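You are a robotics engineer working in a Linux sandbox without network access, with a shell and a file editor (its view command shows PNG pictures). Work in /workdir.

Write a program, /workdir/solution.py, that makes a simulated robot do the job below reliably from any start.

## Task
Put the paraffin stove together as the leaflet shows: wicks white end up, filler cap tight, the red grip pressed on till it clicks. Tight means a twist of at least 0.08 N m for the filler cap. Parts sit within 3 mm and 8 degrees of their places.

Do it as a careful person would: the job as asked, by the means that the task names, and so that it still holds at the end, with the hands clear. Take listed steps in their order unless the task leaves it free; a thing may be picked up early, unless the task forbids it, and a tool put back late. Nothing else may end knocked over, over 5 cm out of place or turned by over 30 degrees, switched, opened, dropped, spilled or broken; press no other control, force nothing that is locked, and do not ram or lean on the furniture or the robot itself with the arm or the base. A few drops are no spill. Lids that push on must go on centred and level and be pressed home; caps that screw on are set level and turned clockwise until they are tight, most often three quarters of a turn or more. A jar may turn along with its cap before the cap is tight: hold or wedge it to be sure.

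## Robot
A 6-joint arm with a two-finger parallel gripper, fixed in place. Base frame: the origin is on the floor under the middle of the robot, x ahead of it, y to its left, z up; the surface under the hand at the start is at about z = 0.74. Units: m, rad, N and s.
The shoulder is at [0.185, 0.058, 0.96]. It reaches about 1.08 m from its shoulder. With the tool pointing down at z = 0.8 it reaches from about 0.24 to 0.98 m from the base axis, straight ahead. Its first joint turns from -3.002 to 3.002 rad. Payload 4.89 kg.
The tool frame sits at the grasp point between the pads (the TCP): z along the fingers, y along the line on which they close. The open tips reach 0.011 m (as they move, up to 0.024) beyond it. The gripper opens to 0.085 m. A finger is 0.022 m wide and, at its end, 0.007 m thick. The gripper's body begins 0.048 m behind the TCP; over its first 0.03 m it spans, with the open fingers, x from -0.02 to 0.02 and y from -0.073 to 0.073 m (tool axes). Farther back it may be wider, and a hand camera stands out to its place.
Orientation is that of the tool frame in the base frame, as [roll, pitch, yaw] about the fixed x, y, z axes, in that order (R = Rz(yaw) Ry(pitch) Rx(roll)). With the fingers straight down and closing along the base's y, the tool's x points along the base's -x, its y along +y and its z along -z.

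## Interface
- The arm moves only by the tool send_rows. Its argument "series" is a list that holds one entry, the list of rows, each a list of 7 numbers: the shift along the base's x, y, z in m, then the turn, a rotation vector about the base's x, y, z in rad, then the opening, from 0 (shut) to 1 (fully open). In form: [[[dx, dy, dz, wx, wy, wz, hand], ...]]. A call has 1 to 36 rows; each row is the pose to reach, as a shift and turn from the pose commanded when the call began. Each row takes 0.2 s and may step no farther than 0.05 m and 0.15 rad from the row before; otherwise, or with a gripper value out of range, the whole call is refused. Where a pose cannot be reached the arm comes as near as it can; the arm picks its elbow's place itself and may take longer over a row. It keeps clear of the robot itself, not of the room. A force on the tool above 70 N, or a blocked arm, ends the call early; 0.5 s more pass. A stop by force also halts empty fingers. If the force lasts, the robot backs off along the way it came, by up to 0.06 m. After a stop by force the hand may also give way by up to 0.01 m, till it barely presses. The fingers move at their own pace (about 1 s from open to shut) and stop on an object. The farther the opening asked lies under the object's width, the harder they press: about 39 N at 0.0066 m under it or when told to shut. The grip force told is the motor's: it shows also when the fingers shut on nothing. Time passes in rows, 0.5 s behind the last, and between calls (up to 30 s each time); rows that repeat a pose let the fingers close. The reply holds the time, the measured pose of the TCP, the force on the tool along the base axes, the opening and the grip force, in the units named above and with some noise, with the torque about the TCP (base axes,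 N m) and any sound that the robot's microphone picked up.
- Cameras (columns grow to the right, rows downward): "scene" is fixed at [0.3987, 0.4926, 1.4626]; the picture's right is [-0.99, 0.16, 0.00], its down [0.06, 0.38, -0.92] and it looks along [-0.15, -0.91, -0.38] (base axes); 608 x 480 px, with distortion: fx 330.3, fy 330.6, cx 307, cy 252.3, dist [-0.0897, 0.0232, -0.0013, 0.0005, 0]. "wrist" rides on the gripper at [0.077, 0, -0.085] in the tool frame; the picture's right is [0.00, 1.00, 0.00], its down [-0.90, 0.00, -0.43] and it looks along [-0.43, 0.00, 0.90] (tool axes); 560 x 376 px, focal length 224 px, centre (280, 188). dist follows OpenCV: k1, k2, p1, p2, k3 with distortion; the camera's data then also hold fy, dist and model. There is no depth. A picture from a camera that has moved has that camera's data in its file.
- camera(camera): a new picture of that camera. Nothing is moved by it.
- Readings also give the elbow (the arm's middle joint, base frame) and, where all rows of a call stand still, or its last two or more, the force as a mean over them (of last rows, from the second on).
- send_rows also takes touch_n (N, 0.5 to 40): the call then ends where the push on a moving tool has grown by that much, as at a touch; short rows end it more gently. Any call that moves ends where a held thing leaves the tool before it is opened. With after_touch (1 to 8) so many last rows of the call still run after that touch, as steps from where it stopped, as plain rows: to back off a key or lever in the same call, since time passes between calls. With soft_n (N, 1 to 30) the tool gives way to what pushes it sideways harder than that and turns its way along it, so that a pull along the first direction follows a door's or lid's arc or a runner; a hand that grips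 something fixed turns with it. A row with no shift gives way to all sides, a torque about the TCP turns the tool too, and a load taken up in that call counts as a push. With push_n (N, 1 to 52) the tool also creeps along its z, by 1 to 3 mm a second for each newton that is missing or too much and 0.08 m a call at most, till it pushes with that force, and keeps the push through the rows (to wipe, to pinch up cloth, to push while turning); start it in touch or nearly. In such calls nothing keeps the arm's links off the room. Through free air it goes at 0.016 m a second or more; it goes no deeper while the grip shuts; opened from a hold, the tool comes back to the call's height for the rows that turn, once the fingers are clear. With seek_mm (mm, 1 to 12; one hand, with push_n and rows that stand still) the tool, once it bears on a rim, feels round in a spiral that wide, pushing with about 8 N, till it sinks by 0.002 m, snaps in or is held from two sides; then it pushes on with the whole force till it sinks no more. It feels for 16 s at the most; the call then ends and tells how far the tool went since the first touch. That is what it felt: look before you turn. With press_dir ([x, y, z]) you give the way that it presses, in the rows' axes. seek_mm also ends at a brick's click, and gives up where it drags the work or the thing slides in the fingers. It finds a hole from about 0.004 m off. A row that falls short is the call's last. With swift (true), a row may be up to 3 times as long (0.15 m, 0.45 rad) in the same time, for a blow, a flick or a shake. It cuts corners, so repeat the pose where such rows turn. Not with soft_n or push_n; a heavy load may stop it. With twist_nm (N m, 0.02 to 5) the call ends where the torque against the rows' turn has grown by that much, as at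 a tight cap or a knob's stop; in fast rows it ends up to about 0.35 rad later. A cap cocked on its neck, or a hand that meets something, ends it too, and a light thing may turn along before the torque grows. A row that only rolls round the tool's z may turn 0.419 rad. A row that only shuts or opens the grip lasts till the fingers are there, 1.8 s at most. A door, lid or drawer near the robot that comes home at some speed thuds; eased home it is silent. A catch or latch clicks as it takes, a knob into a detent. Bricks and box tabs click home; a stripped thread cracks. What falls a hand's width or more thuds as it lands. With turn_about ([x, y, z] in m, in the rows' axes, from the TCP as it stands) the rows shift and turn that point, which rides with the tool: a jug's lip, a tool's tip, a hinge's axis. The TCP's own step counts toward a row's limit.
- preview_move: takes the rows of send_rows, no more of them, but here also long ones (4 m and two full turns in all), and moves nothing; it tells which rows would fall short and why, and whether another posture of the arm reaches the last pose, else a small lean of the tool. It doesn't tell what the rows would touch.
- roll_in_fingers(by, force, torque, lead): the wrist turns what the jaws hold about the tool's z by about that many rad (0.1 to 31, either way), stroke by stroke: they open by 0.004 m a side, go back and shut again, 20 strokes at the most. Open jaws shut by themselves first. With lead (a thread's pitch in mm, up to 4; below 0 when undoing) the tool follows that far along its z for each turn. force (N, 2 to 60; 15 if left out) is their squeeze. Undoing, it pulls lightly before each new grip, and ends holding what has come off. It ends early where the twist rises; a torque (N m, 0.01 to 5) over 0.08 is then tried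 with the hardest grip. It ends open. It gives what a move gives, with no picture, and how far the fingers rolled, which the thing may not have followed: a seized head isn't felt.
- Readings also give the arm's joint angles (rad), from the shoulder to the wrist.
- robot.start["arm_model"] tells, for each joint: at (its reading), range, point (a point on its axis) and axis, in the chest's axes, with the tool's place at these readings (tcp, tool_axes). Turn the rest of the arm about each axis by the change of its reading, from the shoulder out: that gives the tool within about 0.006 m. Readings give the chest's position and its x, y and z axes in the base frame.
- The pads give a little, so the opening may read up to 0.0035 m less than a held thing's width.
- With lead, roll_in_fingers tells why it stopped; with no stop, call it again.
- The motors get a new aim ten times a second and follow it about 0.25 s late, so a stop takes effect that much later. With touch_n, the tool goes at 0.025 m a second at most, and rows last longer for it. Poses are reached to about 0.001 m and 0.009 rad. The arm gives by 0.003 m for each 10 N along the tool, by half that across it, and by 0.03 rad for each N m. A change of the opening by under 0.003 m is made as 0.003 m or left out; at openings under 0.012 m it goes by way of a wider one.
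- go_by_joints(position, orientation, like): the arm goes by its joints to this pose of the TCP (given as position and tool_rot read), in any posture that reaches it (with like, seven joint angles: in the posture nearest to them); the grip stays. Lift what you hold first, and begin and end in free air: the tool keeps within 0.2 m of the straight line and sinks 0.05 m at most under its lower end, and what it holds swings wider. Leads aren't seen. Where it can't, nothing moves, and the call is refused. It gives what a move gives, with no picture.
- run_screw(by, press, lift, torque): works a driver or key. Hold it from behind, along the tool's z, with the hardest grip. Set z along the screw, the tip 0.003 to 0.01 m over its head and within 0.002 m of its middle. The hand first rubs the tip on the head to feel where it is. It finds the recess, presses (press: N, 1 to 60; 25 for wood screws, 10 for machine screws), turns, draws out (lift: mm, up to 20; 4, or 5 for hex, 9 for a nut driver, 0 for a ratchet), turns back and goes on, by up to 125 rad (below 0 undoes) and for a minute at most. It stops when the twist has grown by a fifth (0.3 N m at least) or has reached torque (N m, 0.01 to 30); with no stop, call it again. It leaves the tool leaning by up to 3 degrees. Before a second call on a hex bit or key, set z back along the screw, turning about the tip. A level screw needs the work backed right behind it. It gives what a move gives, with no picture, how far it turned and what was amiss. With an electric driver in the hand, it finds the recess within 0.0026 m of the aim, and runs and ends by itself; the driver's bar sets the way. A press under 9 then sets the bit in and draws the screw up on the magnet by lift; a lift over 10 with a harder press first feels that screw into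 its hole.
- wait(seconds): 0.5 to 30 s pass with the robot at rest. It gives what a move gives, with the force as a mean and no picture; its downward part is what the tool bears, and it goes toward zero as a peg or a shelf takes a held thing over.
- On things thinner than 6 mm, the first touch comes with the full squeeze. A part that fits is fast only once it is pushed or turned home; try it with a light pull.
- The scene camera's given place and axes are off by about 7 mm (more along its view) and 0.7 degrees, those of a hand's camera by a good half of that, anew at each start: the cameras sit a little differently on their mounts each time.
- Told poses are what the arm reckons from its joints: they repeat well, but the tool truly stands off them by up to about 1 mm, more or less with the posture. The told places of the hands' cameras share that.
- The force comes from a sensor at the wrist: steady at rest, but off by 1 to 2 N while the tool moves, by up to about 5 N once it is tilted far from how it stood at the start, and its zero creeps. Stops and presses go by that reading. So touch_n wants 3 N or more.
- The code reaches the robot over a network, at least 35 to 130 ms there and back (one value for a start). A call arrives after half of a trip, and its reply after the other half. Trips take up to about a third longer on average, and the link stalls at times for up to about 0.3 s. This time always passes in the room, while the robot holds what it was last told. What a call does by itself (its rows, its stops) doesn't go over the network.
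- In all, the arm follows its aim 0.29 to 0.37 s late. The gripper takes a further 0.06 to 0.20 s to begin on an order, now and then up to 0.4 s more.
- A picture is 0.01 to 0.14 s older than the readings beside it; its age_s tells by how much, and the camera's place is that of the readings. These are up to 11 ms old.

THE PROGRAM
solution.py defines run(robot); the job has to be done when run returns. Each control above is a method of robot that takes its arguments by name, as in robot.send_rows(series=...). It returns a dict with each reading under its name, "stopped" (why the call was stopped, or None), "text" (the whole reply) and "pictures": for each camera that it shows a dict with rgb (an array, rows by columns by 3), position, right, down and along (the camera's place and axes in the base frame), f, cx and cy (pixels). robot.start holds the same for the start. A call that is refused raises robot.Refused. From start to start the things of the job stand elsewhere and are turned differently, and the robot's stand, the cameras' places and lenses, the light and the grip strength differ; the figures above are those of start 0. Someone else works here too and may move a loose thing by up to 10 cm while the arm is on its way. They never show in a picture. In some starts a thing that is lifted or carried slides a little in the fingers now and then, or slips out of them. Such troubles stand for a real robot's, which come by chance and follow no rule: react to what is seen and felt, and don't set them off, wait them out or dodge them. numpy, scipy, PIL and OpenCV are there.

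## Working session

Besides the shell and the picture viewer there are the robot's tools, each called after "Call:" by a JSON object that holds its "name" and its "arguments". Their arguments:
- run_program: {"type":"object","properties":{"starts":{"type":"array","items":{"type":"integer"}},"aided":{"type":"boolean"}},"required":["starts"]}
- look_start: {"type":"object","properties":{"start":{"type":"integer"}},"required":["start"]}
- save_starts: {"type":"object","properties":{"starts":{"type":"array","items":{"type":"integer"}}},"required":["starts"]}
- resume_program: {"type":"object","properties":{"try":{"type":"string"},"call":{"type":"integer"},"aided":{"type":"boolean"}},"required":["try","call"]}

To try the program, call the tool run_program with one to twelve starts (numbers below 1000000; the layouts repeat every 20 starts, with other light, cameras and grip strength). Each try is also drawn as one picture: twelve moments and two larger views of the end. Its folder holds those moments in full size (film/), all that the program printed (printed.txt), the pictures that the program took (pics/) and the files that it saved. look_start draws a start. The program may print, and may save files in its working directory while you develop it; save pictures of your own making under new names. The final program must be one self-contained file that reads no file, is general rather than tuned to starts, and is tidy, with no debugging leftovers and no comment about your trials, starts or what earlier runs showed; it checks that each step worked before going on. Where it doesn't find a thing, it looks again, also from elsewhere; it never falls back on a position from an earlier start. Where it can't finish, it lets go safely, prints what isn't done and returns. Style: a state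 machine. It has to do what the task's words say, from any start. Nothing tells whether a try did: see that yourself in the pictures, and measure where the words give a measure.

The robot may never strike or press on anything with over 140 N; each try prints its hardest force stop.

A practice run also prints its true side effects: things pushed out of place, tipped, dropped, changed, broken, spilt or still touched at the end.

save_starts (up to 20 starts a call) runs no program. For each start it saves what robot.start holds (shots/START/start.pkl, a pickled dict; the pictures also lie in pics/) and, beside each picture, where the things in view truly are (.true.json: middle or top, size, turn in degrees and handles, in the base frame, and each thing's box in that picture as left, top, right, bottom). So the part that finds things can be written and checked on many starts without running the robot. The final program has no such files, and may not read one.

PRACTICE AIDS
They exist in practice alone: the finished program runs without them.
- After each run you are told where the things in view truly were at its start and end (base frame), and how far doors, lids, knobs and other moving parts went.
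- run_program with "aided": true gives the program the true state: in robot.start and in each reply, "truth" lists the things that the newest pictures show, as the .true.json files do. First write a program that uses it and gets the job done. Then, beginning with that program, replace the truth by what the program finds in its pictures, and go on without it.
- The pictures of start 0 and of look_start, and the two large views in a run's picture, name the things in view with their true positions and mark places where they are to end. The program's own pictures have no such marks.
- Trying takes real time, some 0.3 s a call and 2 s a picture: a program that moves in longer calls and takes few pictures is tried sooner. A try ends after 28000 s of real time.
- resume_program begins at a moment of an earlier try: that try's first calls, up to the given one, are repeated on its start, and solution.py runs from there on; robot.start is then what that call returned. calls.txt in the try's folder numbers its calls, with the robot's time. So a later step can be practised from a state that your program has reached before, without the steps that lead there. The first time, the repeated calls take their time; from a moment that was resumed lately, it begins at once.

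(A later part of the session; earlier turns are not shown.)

View /workdir/v/a.png

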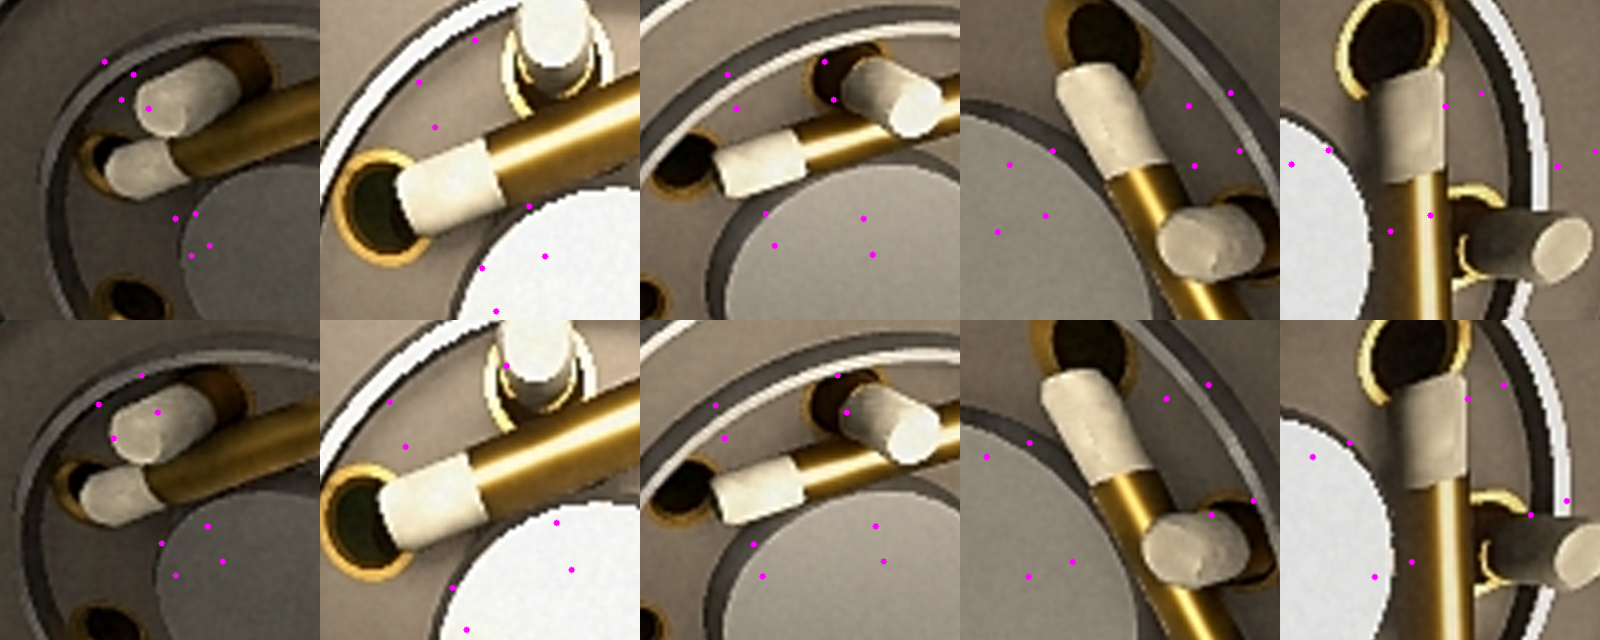

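```bash
cd /workdir && ls && cat build.sh && wc -l src/*.py && cat src/f_bench.py
```

```text
__pycache__
ba0.py
build.sh
cr.py
dev.py
drops.py
ed.py
eps.pkl
eps.py
fix.pkl
found.pkl
geo.py
leaf.pkl
m1.py
m2.py
m3.py
m4.py
m5.py
meas.py
mont.py
mv.py
o43.txt
o44a.txt
o44b.txt
pics
pk.py
runs
shots
sm.sh
solution.py
src
src_b014
src_old
start0
t1.py
t10.py
t11.py
t12.py
t13.py
t14.py
t15.py
t16.py
t17.py
t18.py
t19.py
t2.py
t20.py
t21.py
t22.py
t23.py
t24.py
t25.py
t26.py
t27.py
t28.py
t29.py
t29b.py
t3.py
t30.py
t31.py
t32.py
t33.py
t34.py
t35.py
t36.py
t37.py
t38.py
t39.py
t4.py
t40.py
t41.py
t42.py
t43.py
t44.py
t45.py
t46.py
t47.py
t48.py
t49.py
t5.py
t50.py
t6.py
t7.py
t8.py
t9.py
trace.py
true.pkl
true2.pkl
v
x1.py
x2.py
x3.py
x4.py
x5.py
xh.py
xlib.py
y1.py
y2.py
y3.py
#!/bin/bash
cd /workdir
cat src/[a-z]_*.py > solution.py
if [ "$1" != final ]; then cat trace.py $2 >> solution.py; fi
python3 -m py_compile solution.py && wc -l solution.py
   100 src/a_head.py
   186 src/b_arm.py
   161 src/c_view.py
   249 src/d_shapes.py
   229 src/e_fit.py
   227 src/e_tumble.py
   330 src/f_bench.py
   514 src/g_job.py
  1996 total


# ---------------------------------------------------------------- what stands where

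class Part:
    """One part of the stove: where it belongs (in the stove's frame) and where it was last seen."""

    def __init__(self, kind, seat, stand=None, hole=None):
        self.kind, self.seat, self.stand, self.hole = kind, Pose(seat), stand, hole
        self.pose = None
        self.seated = self.fastened = False
        self.failed_picks = []
        self.turns = 0


class Bench:
    """The stove, the leaflet, the racks and the parts, the parts in the leaflet's order."""

    def __init__(self):
        self.stove = self.leaflet = None
        self.racks = {}
        self.parts = [
            Part(FILLER_CAP, NECK + UP * 0.057), Part(LEVER_GRIP, PIN + UP * LEVER_TOP),
            *[Part(STOVE_WICK, tube + UP * 0.055, WICK_STAND, hole) for tube, hole in zip(TUBES, WICK_HOLES)],
            Part(SMALL, UP * PLATE), Part(FLAME_SPREADER, UP * 0.159), Part(LARGE, UP * PLATE),
            Part(HEAT_SHIELD, UP * PLATE),
            *[Part(STOVE_POST, socket + UP * 0.055, POST_STAND, hole) for socket, hole in zip(SOCKETS, POST_HOLES)],
            Part(POT_RING, UP * 0.195)]

    @property
    def level(self):
        return self.stove.p[2]

    def seat(self, part):
        return self.stove @ part.seat

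    def twins(self, part):
        """The part, and those of its kind whose seats are still free."""
        return [p for p in self.parts if p is part or (p.kind is part.kind and not p.seated)]

    def claim(self, part, pose):
        """Make the free seat at this pose the part's own, in exchange for the one that it had."""
        for twin in self.twins(part):
            if self.in_seat(twin, pose):
                part.seat, twin.seat = twin.seat, part.seat
                return

    def in_seat(self, part, pose):
        pose = pose @ part.kind.shape.flip if part.kind.tube and pose.tilt > np.pi / 2 else pose
        return np.linalg.norm(pose.p - self.seat(part).p) < (0.008 if part.fastened else 0.003) and pose.tilt < 0.12

    def things(self, but=None):
        """Everything known to stand about, as (shape, pose) pairs, the stove first."""
        things = [(shape, pose) for shape, pose in ((STOVE, self.stove), (LEAFLET, self.leaflet)) if pose]
        things += [(kind.shape, pose) for kind, pose in self.racks.items()]
        return things + [(p.kind.shape, p.pose) for p in self.parts if p.pose and p is not but]

    def set_rack(self, kind, pose):
        self.racks[kind] = pose
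        for part in self.parts:
            if part.stand is kind:
                part.pose = Pose(pose(part.hole))

    def nests(self, part):
        """The poses in the free seats of its kind and in the free holes of its rack."""
        holes = [self.racks[p.stand](p.hole) for p in self.parts if p.kind is part.kind and p.stand in self.racks]
        taken = [p.pose.p for p in self.parts if p.pose and p is not part]
        return [self.seat(twin) for twin in self.twins(part)] + [
            Pose(hole) for hole in holes if all(flat(place - hole) > 0.01 for place in taken)]

    def assembly(self):
        """The stove with all that is seated on it, as one shape."""
        edges, walls, bulk = [STOVE.edges], [], list(STOVE.drums)
        for part in self.parts:
            if part.seated and part.pose and not part.kind.period:
                shape, (x, y, z) = part.kind.shape, part.seat.p
                edges.append(shape.edges + np.pad(part.seat.p, (0, 9)))
                walls += list(shape.walls + [x, y, 0, 0, z, z])
                bulk += list(shape.drums[len(shape.walls):] + [x, y, 0, 0, z, z])
        return Shape(edges, walls, bulk)

    def move_stove(self, pose):
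        for part in self.parts:
            if part.seated and part.pose:
                part.pose = pose @ self.stove.inv() @ part.pose
        self.stove = pose

    def obstacles(self, but, doubt):
        """Points on the things, each with the distance to keep from it; `doubt` more from the loose parts."""
        loose = [part.pose for part in self.parts if not part.seated and not part.stand]
        return np.vstack([np.zeros((0, 4))] + [
            np.insert(pose(shape.cloud), 3, 0.028 + doubt * (pose in loose), 1) for shape, pose in self.things(but)])


# ---------------------------------------------------------------- choosing how to hold a part

PAD_POINTS = [(0, 0.009, 1), (0, 0.0035, 1.5), *[(side * x, z, cost) for side in (-1, 1) for x, z, cost in
                                                 ((0.005, 0.006, 1.3), (0.005, 0.003, 1.8), (0.008, 0.003, 2.3))]]
FROM_ABOVE = [(0, up) for up in (0, 0.015, 0.03, 0.05, 0.08)]
ALONG_FINGERS = [(0, 0), (0.013, 0), (0.026, 0), (0.04, 0), (0, 0.03), (0.04, 0.03), (0.04, 0.07)]


class Grasps:
    """Ways to hold a kind across one width: tool poses in its frame, and their costs.

    A row gives the height on the part, the lean against its axis, the point of the pads, and the cost.
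    The `usual` grasps suit a part that stands upright and are reached from above.
    """

    def __init__(self, kind, width, rows, usual=False):
        self.width, self.usual, self.open = width, usual, min(width + kind.play, FULL_GAP)
        self.ways = FROM_ABOVE if usual else ALONG_FINGERS
        by_ends, self.by_eye = kind.rod and width > kind.size, kind is POT_RING and width > kind.width
        self.seats = usual or (not by_ends if kind.rod else width == kind.width and kind is not FILLER_CAP)
        rows = [(*row, side) for row in rows for side in ((-1, 1) if kind.out else (1,))]
        height, lean, x, z, self.costs, side = np.array(rows).T
        axes = hand_down(np.pi * (side < 0) * bool(kind.period), lean) @ yawed(by_ends * np.pi / 2)
        self.costs += 4 * (by_ends or self.by_eye)
        out = EYES[0, 0] if self.by_eye else kind.out
        pinch = out * radial(0 * side if kind.period else side * np.pi / 2) + UP * height[:, None]
        self.poses = Pose(pinch, axes) @ Pose(np.stack([-x, 0 * x, z - tip_reach(width)], 1))
        if not usual:
            clear = self.room(kind, width, 0) > -0.0015
            for back in (0, 0.013, 0.026):
                clear &= self.room(kind, self.open, back) > 0.002
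            self.poses, self.costs = self.poses[clear], self.costs[clear]

    def room(self, kind, gap, back):
        balls = hand_balls(gap)
        return (gaps(self.poses(balls[:, :3] - UP * back), -np.inf, [(kind.shape, Pose())]) - balls[:, 3]).min(1)


def leans_for(kind, width):
    """The angles between the fingers and a part's axis at which it may be held across this width."""
    if kind.rod and width > kind.size:
        return np.radians([-90, 90])
    limit = 90 if kind is POT_RING and width == kind.width else 180
    return np.radians(np.arange(10 - limit, limit + 1, 10))


@lru_cache(maxsize=None)
def grasp_families(kind, usual):
    if usual:
        leans = (0,) if kind is FILLER_CAP else (0, 0.12, 0.24, 0.36, 0.5)
        return [Grasps(kind, kind.width, [(kind.tips + 0.009 * np.cos(lean) + 0.011 * np.sin(lean), lean, 0, 0.009,
                                           4 * lean) for lean in leans], True)]
    sag = 20 * (kind is STOVE_POST)
    return [Grasps(kind, width, [(height, lean, x, z, cost + sag * abs(height - kind.size))
                                 for height, across in kind.holds if across == width
                                 for lean in leans_for(kind, width) for x, z, cost in PAD_POINTS])
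            for width in sorted({across for _, across in kind.holds})]


def spins(kind):
    return Pose(R=yawed(np.arange(0, TAU - 0.01, kind.period or TAU / 24)))


def equals(kind, pose):
    """The poses that look the same as this one; of a round part, some have their y level."""
    if not kind.period:
        pose = Pose(pose.p, yawed(bearing(pose.axis)) @ pitched(pose.tilt))
    ends = [pose, pose @ kind.shape.flip] if kind.tube else [pose]
    return Pose([end.p for end in ends], [end.R for end in ends]).times(spins(kind))


def attitudes(kind):
    """The poses in which a part may be put down, with its middle over the origin, and their costs."""
    if kind.rod:
        tilts = {90: 3, 0: 0} if kind is STOVE_WICK else {90: 3}
    elif kind.size > kind.shape.height:
        tilts = {0: 0, 20: 1, 40: 3, 60: 6, 72: 10} if kind is not FILLER_CAP else {0: 0, 90: 6, 180: 12}
    else:
        tilts = {0: 0, 90: 6, 180: 12}
    poses = Pose(R=pitched(np.radians(list(tilts)))).times(spins(kind))
    offsets = -poses(kind.shape.middle[None])[:, 0]
    offsets[:, 2] = -poses(kind.shape.cloud)[..., 2].min(1)
    return poses.shifted(offsets), np.repeat(list(tilts.values()), len(offsets) // len(tilts))


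class Plan:
    """A way to take a part that lies at `pose`: `grasp` is the tool's pose in the part's frame."""

    def __init__(self, cost, pose, family, grasp, direct):
        self.cost, self.pose, self.family, self.grasp, self.direct = cost, pose, family, grasp, direct

    def approach(self, kind):
        """The tool's poses on the way to the part: hovering, close by, and round it."""
        pick = self.pose @ self.grasp
        if self.family.usual:
            near = pick.shifted(UP * (kind.shape.height - kind.tips + 0.008))
            return near.shifted(UP * 0.017), near, pick
        near = pick.shifted(-0.04 * pick.axis)
        return near.shifted(UP * 0.03), near, pick


class Planner:
    """Chooses grasps and places at which the hand has room and the arm reaches."""

    DETOUR = 14  # the cost of putting a part down to take it anew

    def __init__(self, bench, reach):
        self.bench, self.reach = bench, reach

    def costs(self, tools, gap, ways, part, squeeze=0.002, sink=0.0):
        """The cost of each tool pose, reached by `ways` (back along the fingers, up).

        The hand may seem to reach into things by `squeeze` and into the table by `sink`, at a price.
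        """
        costs, balls, level = self.reach.strain(tools), hand_balls(gap), self.bench.level
        floor = (tools.p[:, 2:] + tools.R[:, 2] @ balls[:, :3].T - balls[:, 3] * 1.1).min(1) - level
        costs += np.where(floor > 0.0005 - sink, 500 * np.maximum(0.0015 - floor, 0), np.inf)
        room, things = np.full(len(costs), 0.01), self.bench.things(part)
        radii = np.append(balls[:, 3], [0.06] * 3)
        for back, up in ways:
            live = np.flatnonzero(np.isfinite(costs) & (room > -squeeze))
            moved = tools[live].shifted(UP * up - back * tools.axis[live])
            end, hinge, _ = self.reach.wrist(moved)
            links = end[:, None] + hinge[:, None] * self.reach.side * np.array([[0], [0.5], [1]])
            clear = gaps(np.hstack([moved(balls[:, :3]), links]), -np.inf, things) - radii
            room[live] = np.minimum(room[live], np.minimum(clear.min(1), end[:, 2] - 0.07 - level))
            short = np.maximum(0.006 - self.reach.spare(moved), 0)
            costs[live] += short * (1000 if up < 0.04 else 30)
        return np.where(room > -squeeze, costs + 200 * (0.01 - room) + 1000 * np.maximum(0.002 - room, 0), np.inf)

    def seating(self, part, family, grasps):
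        """The poses in which the part may be seated, and their costs (rows) for each of the grasps (columns)."""
        kind = part.kind
        twins = self.bench.twins(part) if kind is STOVE_POST and not family.usual else [part]
        seats = Pose([self.bench.seat(twin).p for twin in twins], [self.bench.stove.R] * len(twins)).times(spins(kind))
        short = 0.3 * kind.entry * (kind.rod and not family.usual)
        tools = seats.shifted(UP * short).times(grasps)
        rise = 0.16 if kind is STOVE_POST else 0.12 if kind.tube else 0.08
        costs = self.costs(tools, family.width + EASE, FROM_ABOVE[:-1] + [(0, rise)], part,
                           0.008 if family.usual else 0.001)
        return seats, costs.reshape(len(seats.p), -1)

    def seat_for(self, part, plan):
        """The best of the poses in which to seat the part, with the seat's mouth in sight if that can be."""
        seats, costs = self.seating(part, plan.family, plan.grasp[None])
        above = UP * (part.kind.entry + 0.008)
        for k in np.flatnonzero(np.isfinite(costs[:, 0]) & (not part.kind.out)):
            eye, mouth = (seats[k] @ plan.grasp)(CAMERA) + above, seats[k](above[None])
            costs[k] += 0.6 * any(shape.hides(pose.inv()(eye), pose.inv()(mouth))[0]
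                                  for shape, pose in self.bench.things(part))
        return seats[costs.argmin()]

    @staticmethod
    def laying(kind, family, grasps):
        """The attitudes for putting a part down on an open table, and their costs (rows) for each grasp."""
        poses, costs = attitudes(kind)
        tools, balls = poses.times(grasps), hand_balls(family.open)
        floor = (tools.p[:, 2:] + tools.R[:, 2] @ balls[:, :3].T - balls[:, 3] * 1.1).min(1)
        slant = np.pi - tools.tilt
        extra = 1.5 * slant ** 2 + 500 * np.maximum(0.001 - floor, 0)
        extra[(floor < -0.002) | (slant > 1.06)] = np.inf
        return poses, costs[:, None] + extra.reshape(len(costs), -1)

    def open_spots(self, part, near, views, table):
        """Places on the table that are bare and roomy, with their costs, the best first."""
        spots = self.bench.stove(np.mgrid[-0.14:0.17:0.02, -0.42:0.43:0.02, :1].reshape(3, -1).T)
        points, size = self.bench.obstacles(part, 0), part.kind.size
        room = np.array([flat(points[:, :3] - spot).min() for spot in spots]) - size
        bare = bare_table(spots[:, None] + np.vstack([hoop(size, 0), hoop(size + 0.04, 0, 0)]), views, table)
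        costs = 80 * np.maximum(0.06 - room, 0) + 100 * (room < 0.005)
        costs += 15 * (1 - bare.mean(1)) + 5 * flat(spots - near)
        for _ in range(5):
            k = costs.argmin()
            yield spots[k], costs[k]
            costs[flat(spots - spots[k]) < 0.07] = np.inf

    def place_for(self, part, plan, views, table):
        """A pose on the table in which the held part can be put down, and from which it can be taken well."""
        poses, costs = self.laying(part.kind, plan.family, plan.grasp[None])
        best, options = np.argsort(costs[:, 0])[:6], []
        for spot, rank in self.open_spots(part, plan.pose.p, views, table):
            for quarter in np.arange(4) * TAU / 4:
                places = Pose(spot, yawed(quarter + np.array([0, 0.5, 1]))).times(poses[best])
                totals = (self.costs(places @ plan.grasp, plan.family.open, ALONG_FINGERS, part, 0, 0.003)
                          + np.tile(costs[best, 0], 3) + rank)
                options.append((totals.min(), places[totals.argmin()]))
        options = sorted((option for option in options if option[0] < 100), key=lambda option: option[0])[:10]
        if not options:
            raise Trouble(f"there is no place to put the {part.kind.name} down")
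        sequels = [self.picking(part, place) for _, place in options]
        return options[np.argmin([cost + (sequel.cost if sequel else 50)
                                  for (cost, _), sequel in zip(options, sequels)])][1]

    def plans(self, part, poses, family, squeeze):
        """The cheapest plans of a family: to seat the part at once, and to put it down first."""
        tools = poses.times(family.poses)
        costs = self.costs(tools, family.open, family.ways, part, squeeze)
        live = np.flatnonzero(np.isfinite(costs))
        costs[live[np.isinf(self.costs(tools[live], family.width, [(0, 0)], part, squeeze, 0.003))]] = np.inf
        for pick in part.failed_picks:
            alike = abs((tools.R * pick.R).sum(1)).min(1) > 0.93
            costs += 8 * (alike & (np.linalg.norm(tools.p - pick.p, axis=1) < 0.012))
        costs = costs.reshape(len(poses.p), -1) + family.costs
        live = np.flatnonzero(np.isfinite(costs.min(0)))
        if len(live):
            grasps = family.poses[live]
            endings = [(False, self.DETOUR + self.laying(part.kind, family, grasps)[1].min(0))]
            if family.seats:
                endings.append((True, self.seating(part, family, grasps)[1].min(0)))
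            for direct, ending in endings:
                totals = costs[:, live].min(0) + ending
                k = totals.argmin()
                yield Plan(totals[k], poses[costs[:, live[k]].argmin()], family, grasps[k], direct)

    def picking(self, part, pose):
        """The cheapest plan for a part at this pose, or None."""
        poses, plans = equals(part.kind, pose), []
        for usual, squeeze, enough in ((True, 0.008, 8), (False, 0.001, np.inf), (False, 0.003, np.inf)):
            if poses.tilt.min() < 0.1 or not usual:
                plans += [plan for family in grasp_families(part.kind, usual)
                          for plan in self.plans(part, poses, family, squeeze) if plan.cost < np.inf]
            if any(plan.cost < enough for plan in plans):
                break
        return min(plans, key=lambda plan: plan.cost, default=None)

    def blocker(self, part, plan):
        """A loose part that had better be moved out of the way before this one is taken, or None."""
        bar = plan.cost - self.DETOUR if plan else np.inf
        for other in self.bench.parts:
            if bar > 0 and other is not part and other.pose and not other.seated and not other.stand:
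                pose, other.pose = other.pose, None
                freed = flat(pose.p - part.pose.p) < other.kind.size + 0.1 and self.picking(part, part.pose)
                other.pose = pose
                if freed and freed.cost < bar:
                    return other
        return None
```

```bash
cd /workdir && cat src/a_head.py src/b_arm.py
```

```text
"""Assemble the paraffin stove in the leaflet's order, guided by the wrist camera and by touch."""
from functools import lru_cache

import cv2
import numpy as np
from scipy.ndimage import binary_dilation
from scipy.spatial.transform import Rotation

UP = np.array([0.0, 0.0, 1.0])
TAU = 2 * np.pi
TABLE = 0.74


class Trouble(Exception):
    """A step did not go as planned; the text says what was seen or felt."""


# ---------------------------------------------------------------- geometry

def unit(v):
    return v / np.maximum(np.linalg.norm(v, axis=-1, keepdims=True), 1e-12)


def wrap(angle, period=TAU):
    return (angle + period / 2) % period - period / 2


def turn(vector):
    return Rotation.from_rotvec(vector).as_matrix()


def yawed(angle):
    return turn(np.multiply.outer(angle, UP))


def pitched(angle):
    return turn(np.multiply.outer(angle, [0, 1, 0]))


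def radial(angle):
    angle = np.asarray(angle, float)
    return np.stack([np.cos(angle), np.sin(angle), np.zeros_like(angle)], -1)


def bearing(v):
    return np.arctan2(v[..., 1], v[..., 0])


def flat(v):
    return np.hypot(v[..., 0], v[..., 1])


def at_height(p, z):
    return np.array([p[0], p[1], z])


def hand_down(heading, lean=0.0):
    """Tool axes with the fingers down (leaning ahead by `lean`) and the camera facing `heading`."""
    return yawed(heading) @ pitched(-lean) @ np.diag([-1.0, 1.0, -1.0])


class Pose:
    """A rigid frame, or a stack of them: origin p and axes R (as columns)."""

    def __init__(self, p=(0, 0, 0), R=np.eye(3)):
        self.R = np.array(R, float)
        self.p = np.array(p, float) + np.zeros(self.R.shape[:-1])

    def __matmul__(self, other):
        return Pose(self.p + (self.R @ other.p[..., None])[..., 0], self.R @ other.R)

    def __call__(self, points):
        origin = self.p[:, None] if self.p.ndim > 1 else self.p
        return np.asarray(points, float) @ self.R.swapaxes(-1, -2) + origin

    def __getitem__(self, index):
        return Pose(self.p[index], self.R[index])

    def inv(self):
        return Pose(-(self.p[..., None, :] @ self.R)[..., 0, :], self.R.swapaxes(-1, -2))

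    def times(self, other):
        """Every pose of this stack followed by every pose of the other, as one stack."""
        both = self[:, None] @ other
        return Pose(both.p.reshape(-1, 3), both.R.reshape(-1, 3, 3))

    def shifted(self, offset):
        return Pose(self.p + offset, self.R)

    @property
    def axis(self):
        return self.R[..., 2]

    @property
    def yaw(self):
        return bearing(self.R[..., 0])

    @property
    def tilt(self):
        return np.arccos(np.clip(self.R[..., 2, 2], -1, 1))


# ---------------------------------------------------------------- the arm

FULL_GAP = 0.085
EASE = 0.008  # how much wider than a part the fingers open to let it go
CAMERA = np.array([0.077, 0, -0.085])


def tip_reach(gap):
    """How far the fingertips stand beyond the TCP; they swing on a parallel linkage."""
    return float(np.sqrt(0.05714 ** 2 - (gap / 2 - 0.0049) ** 2) - 0.0328)


def hand_balls(gap):
    """The hand as balls in the tool frame: rows of x, y, z, radius."""
    tip, half = tip_reach(gap), gap / 2
    balls = [(0, 0, -0.088, 0.04), (0, 0, -0.13, 0.045), (0, 0, -0.18, 0.045), (0, 0, -0.24, 0.06),
             (0.088, 0, -0.1, 0.026), (0.06, 0, -0.12, 0.02), (-0.055, 0, -0.11, 0.026)]
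    for side in (-1, 1):
        balls += [(x, side * (half + 0.0035), tip - z, 0.0035)
                  for x in (-0.008, 0, 0.008) for z in (0.0035, 0.013, 0.023, 0.034)]
        balls += [(x, side * (half + y), tip - z, 0)
                  for x in (-0.011, 0.011) for y in (0, 0.007) for z in (0, 0.007, 0.02)]
        balls += [(x, side * (half + 0.008), tip - z, 0.006) for x in (-0.004, 0.004) for z in (0.02, 0.03)]
        balls += [(0, side * (half + 0.012), tip - 0.047, 0.016), (0, side * (0.04 + 0.18 * gap), -0.06, 0.02)]
    return np.array(balls)


class Reach:
    """What the arm can reach, from the link lengths in the robot's own model."""

    def __init__(self, start):
        model = start["arm_model"]
        points = np.array(model["point"]) + start["chest position"]
        tcp = np.array(model["tcp"]) + start["chest position"]
        along, hinge = np.array(model["tool_axes"][2]), np.array(model["axis"][1])

        def span(a, b):
            return np.linalg.norm(np.cross(b - a, hinge))

        self.hand = (tcp - points[5]) @ along
        wrist = tcp - self.hand * along
        self.root = at_height(points[0], points[1][2])
        self.side = (wrist - self.root) @ hinge
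        self.link = span(points[4], wrist)
        self.length = span(points[1], points[3]) + span(points[3], points[4])

    def azimuth(self, p):
        return bearing(p - self.root)

    def wrist(self, pose):
        """Where the forearm ends, the axis that it hinges on, and the way from there to the hand."""
        centre = pose.p - self.hand * pose.axis
        out = centre - self.root
        hinge = radial(bearing(out) - np.arcsin(np.clip(self.side / (flat(out) + 1e-6), -1, 1)) + np.pi / 2)
        link = unit(np.cross(pose.axis, hinge))
        return centre - self.side * hinge - self.link * link, hinge, link

    def spare(self, pose):
        """How much further the two long links could stretch at this tool pose."""
        return self.length - np.linalg.norm(self.wrist(pose)[0] - self.root, axis=-1)

    def strain(self, poses):
        """A cost for each tool pose: for turning and slanting the hand, and infinite out of reach."""
        end, _, link = self.wrist(poses)
        heading, slant = self.heading(poses) - self.azimuth(poses.p), np.pi - poses.tilt
        fine = ((abs(heading) < 2.3) & (slant < 1.08) & ((link * poses.R[..., 0]).sum(-1) < 0.92)
                & (self.spare(poses) > 0.008) & (flat(end - self.root) > 0.2))
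        return np.where(fine, 0.3 * heading ** 2 + 1.5 * slant ** 2, np.inf)

    def leaned(self, pose):
        """The pose, leaning outward about the TCP no more than it takes to reach it."""
        hinge = radial(self.azimuth(pose.p) - np.pi / 2)
        for lean in np.arange(0, 0.7, 0.01):
            tried = Pose(pose.p, turn(hinge * lean) @ pose.R)
            if self.spare(tried) > 0.008:
                return tried
        return self.drawn_in(tried)

    def drawn_in(self, pose):
        """The pose, moved toward the robot no more than it takes to reach it."""
        inward = -radial(self.azimuth(pose.p))
        for back in np.arange(0, 0.6, 0.005):
            tried = pose.shifted(inward * back)
            if self.spare(tried) > 0.008:
                break
        return tried

    def heading(self, pose):
        """The way the camera faces, counted so that it never passes the wrist's stop."""
        azimuth = self.azimuth(pose.p)
        return azimuth + wrap(bearing(pose.R[..., 1]) - np.pi / 2 - azimuth)


class Arm:
    """Moves the tool, keeping track of the pose last commanded."""

    def __init__(self, robot):
        self.robot = robot
        self.reach = Reach(robot.start)
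        self.reading = robot.start
        self.aim = self.pose
        self.opening = self.gap
        self.sounds = []
        self.lost = False

    @property
    def pose(self):
        return Pose(self.reading["position"], Rotation.from_euler("xyz", self.reading["tool_rot"]).as_matrix())

    @property
    def gap(self):
        return float(np.clip(self.reading["finger_gap"], 0, FULL_GAP))

    @property
    def force(self):
        return np.array(self.reading.get("mean force", self.reading["contact_force"]), float)

    def note(self, reading):
        self.reading = reading
        self.sounds += [line[6:].strip() for line in reading["text"].splitlines() if line.startswith("heard:")]
        self.lost = self.lost or "left the tool" in (reading["stopped"] or "")

    def send(self, poses, **options):
        """Run the poses as rows; tell whether something stopped the arm on the way."""
        while poses:
            rows = []
            for pose in poses[:36]:
                spin = Rotation.from_matrix(pose.R @ self.aim.R.T).as_rotvec()
                if np.linalg.norm(spin) > 2.9:
                    break
                rows.append([*map(float, pose.p - self.aim.p), *map(float, spin), self.opening / FULL_GAP])
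            self.note(self.robot.send_rows(series=[rows], **options))
            self.aim, poses = poses[len(rows) - 1], poses[len(rows):]
            text = self.reading["text"]
            if self.reading["stopped"] or "commanded pose" in text or "short by" in text:
                self.aim = self.pose
                return True
        return False

    def line(self, start, goal, step, spin=0.12):
        """Poses along a straight line, with the hand turning the way that the wrist allows."""
        first, last = self.reach.heading(start), self.reach.heading(goal)
        base = yawed(-first) @ start.R
        tilt = Rotation.from_matrix(yawed(-last) @ goal.R @ base.T).as_rotvec()
        count = int(np.ceil(max(np.linalg.norm(goal.p - start.p) / step,
                                (abs(last - first) + np.linalg.norm(tilt)) / spin, 1)))
        return [Pose(start.p + (goal.p - start.p) * s, yawed(first + (last - first) * s) @ turn(tilt * s) @ base)
                for s in np.arange(1, count + 1) / count]

    def go(self, *goals, step=0.035):
        """Move through free air by way of these poses, and come to rest."""
        poses, last = [], self.aim
        for corner in goals:
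            for pose in self.line(last, corner, step):
                pose = pose if self.reach.spare(pose) > 0.003 else self.reach.leaned(pose)
                poses += self.line(poses[-1] if poses else self.aim, pose, 0.048, 0.145)
            last = corner
        if self.send(poses + poses[-1:]):
            raise Trouble(self.reading["stopped"] or "the arm fell short")
        if np.linalg.norm(self.pose.p - self.aim.p) > 0.004 and np.linalg.norm(self.force) < 6:
            self.aim = self.pose
            raise Trouble("the arm is not where it was sent")

    def shift(self, offset, step=0.01):
        """Move by an offset without turning; tell whether the arm was stopped."""
        poses = self.line(self.aim, self.aim.shifted(offset), step)
        return self.send(poses + poses[-1:])

    def feel(self, offset, force, step=0.004):
        """Move by an offset until the push has grown by `force`; tell whether it did."""
        return self.send(self.line(self.aim, self.aim.shifted(offset), step), touch_n=force)

    def bring(self, point, target, tolerance=0.0005, tries=3):
        """Shift sideways until a point of the tool frame stands over the target."""
        for _ in range(tries):
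            error = at_height(target - self.pose(point), 0)
            if flat(error) < tolerance:
                return
            self.shift(error * (1 if flat(error) > 0.0015 else 0.7))

    def set_gap(self, gap):
        self.opening = float(np.clip(gap, 0, FULL_GAP))
        self.send([self.aim])
        self.lost = False
```

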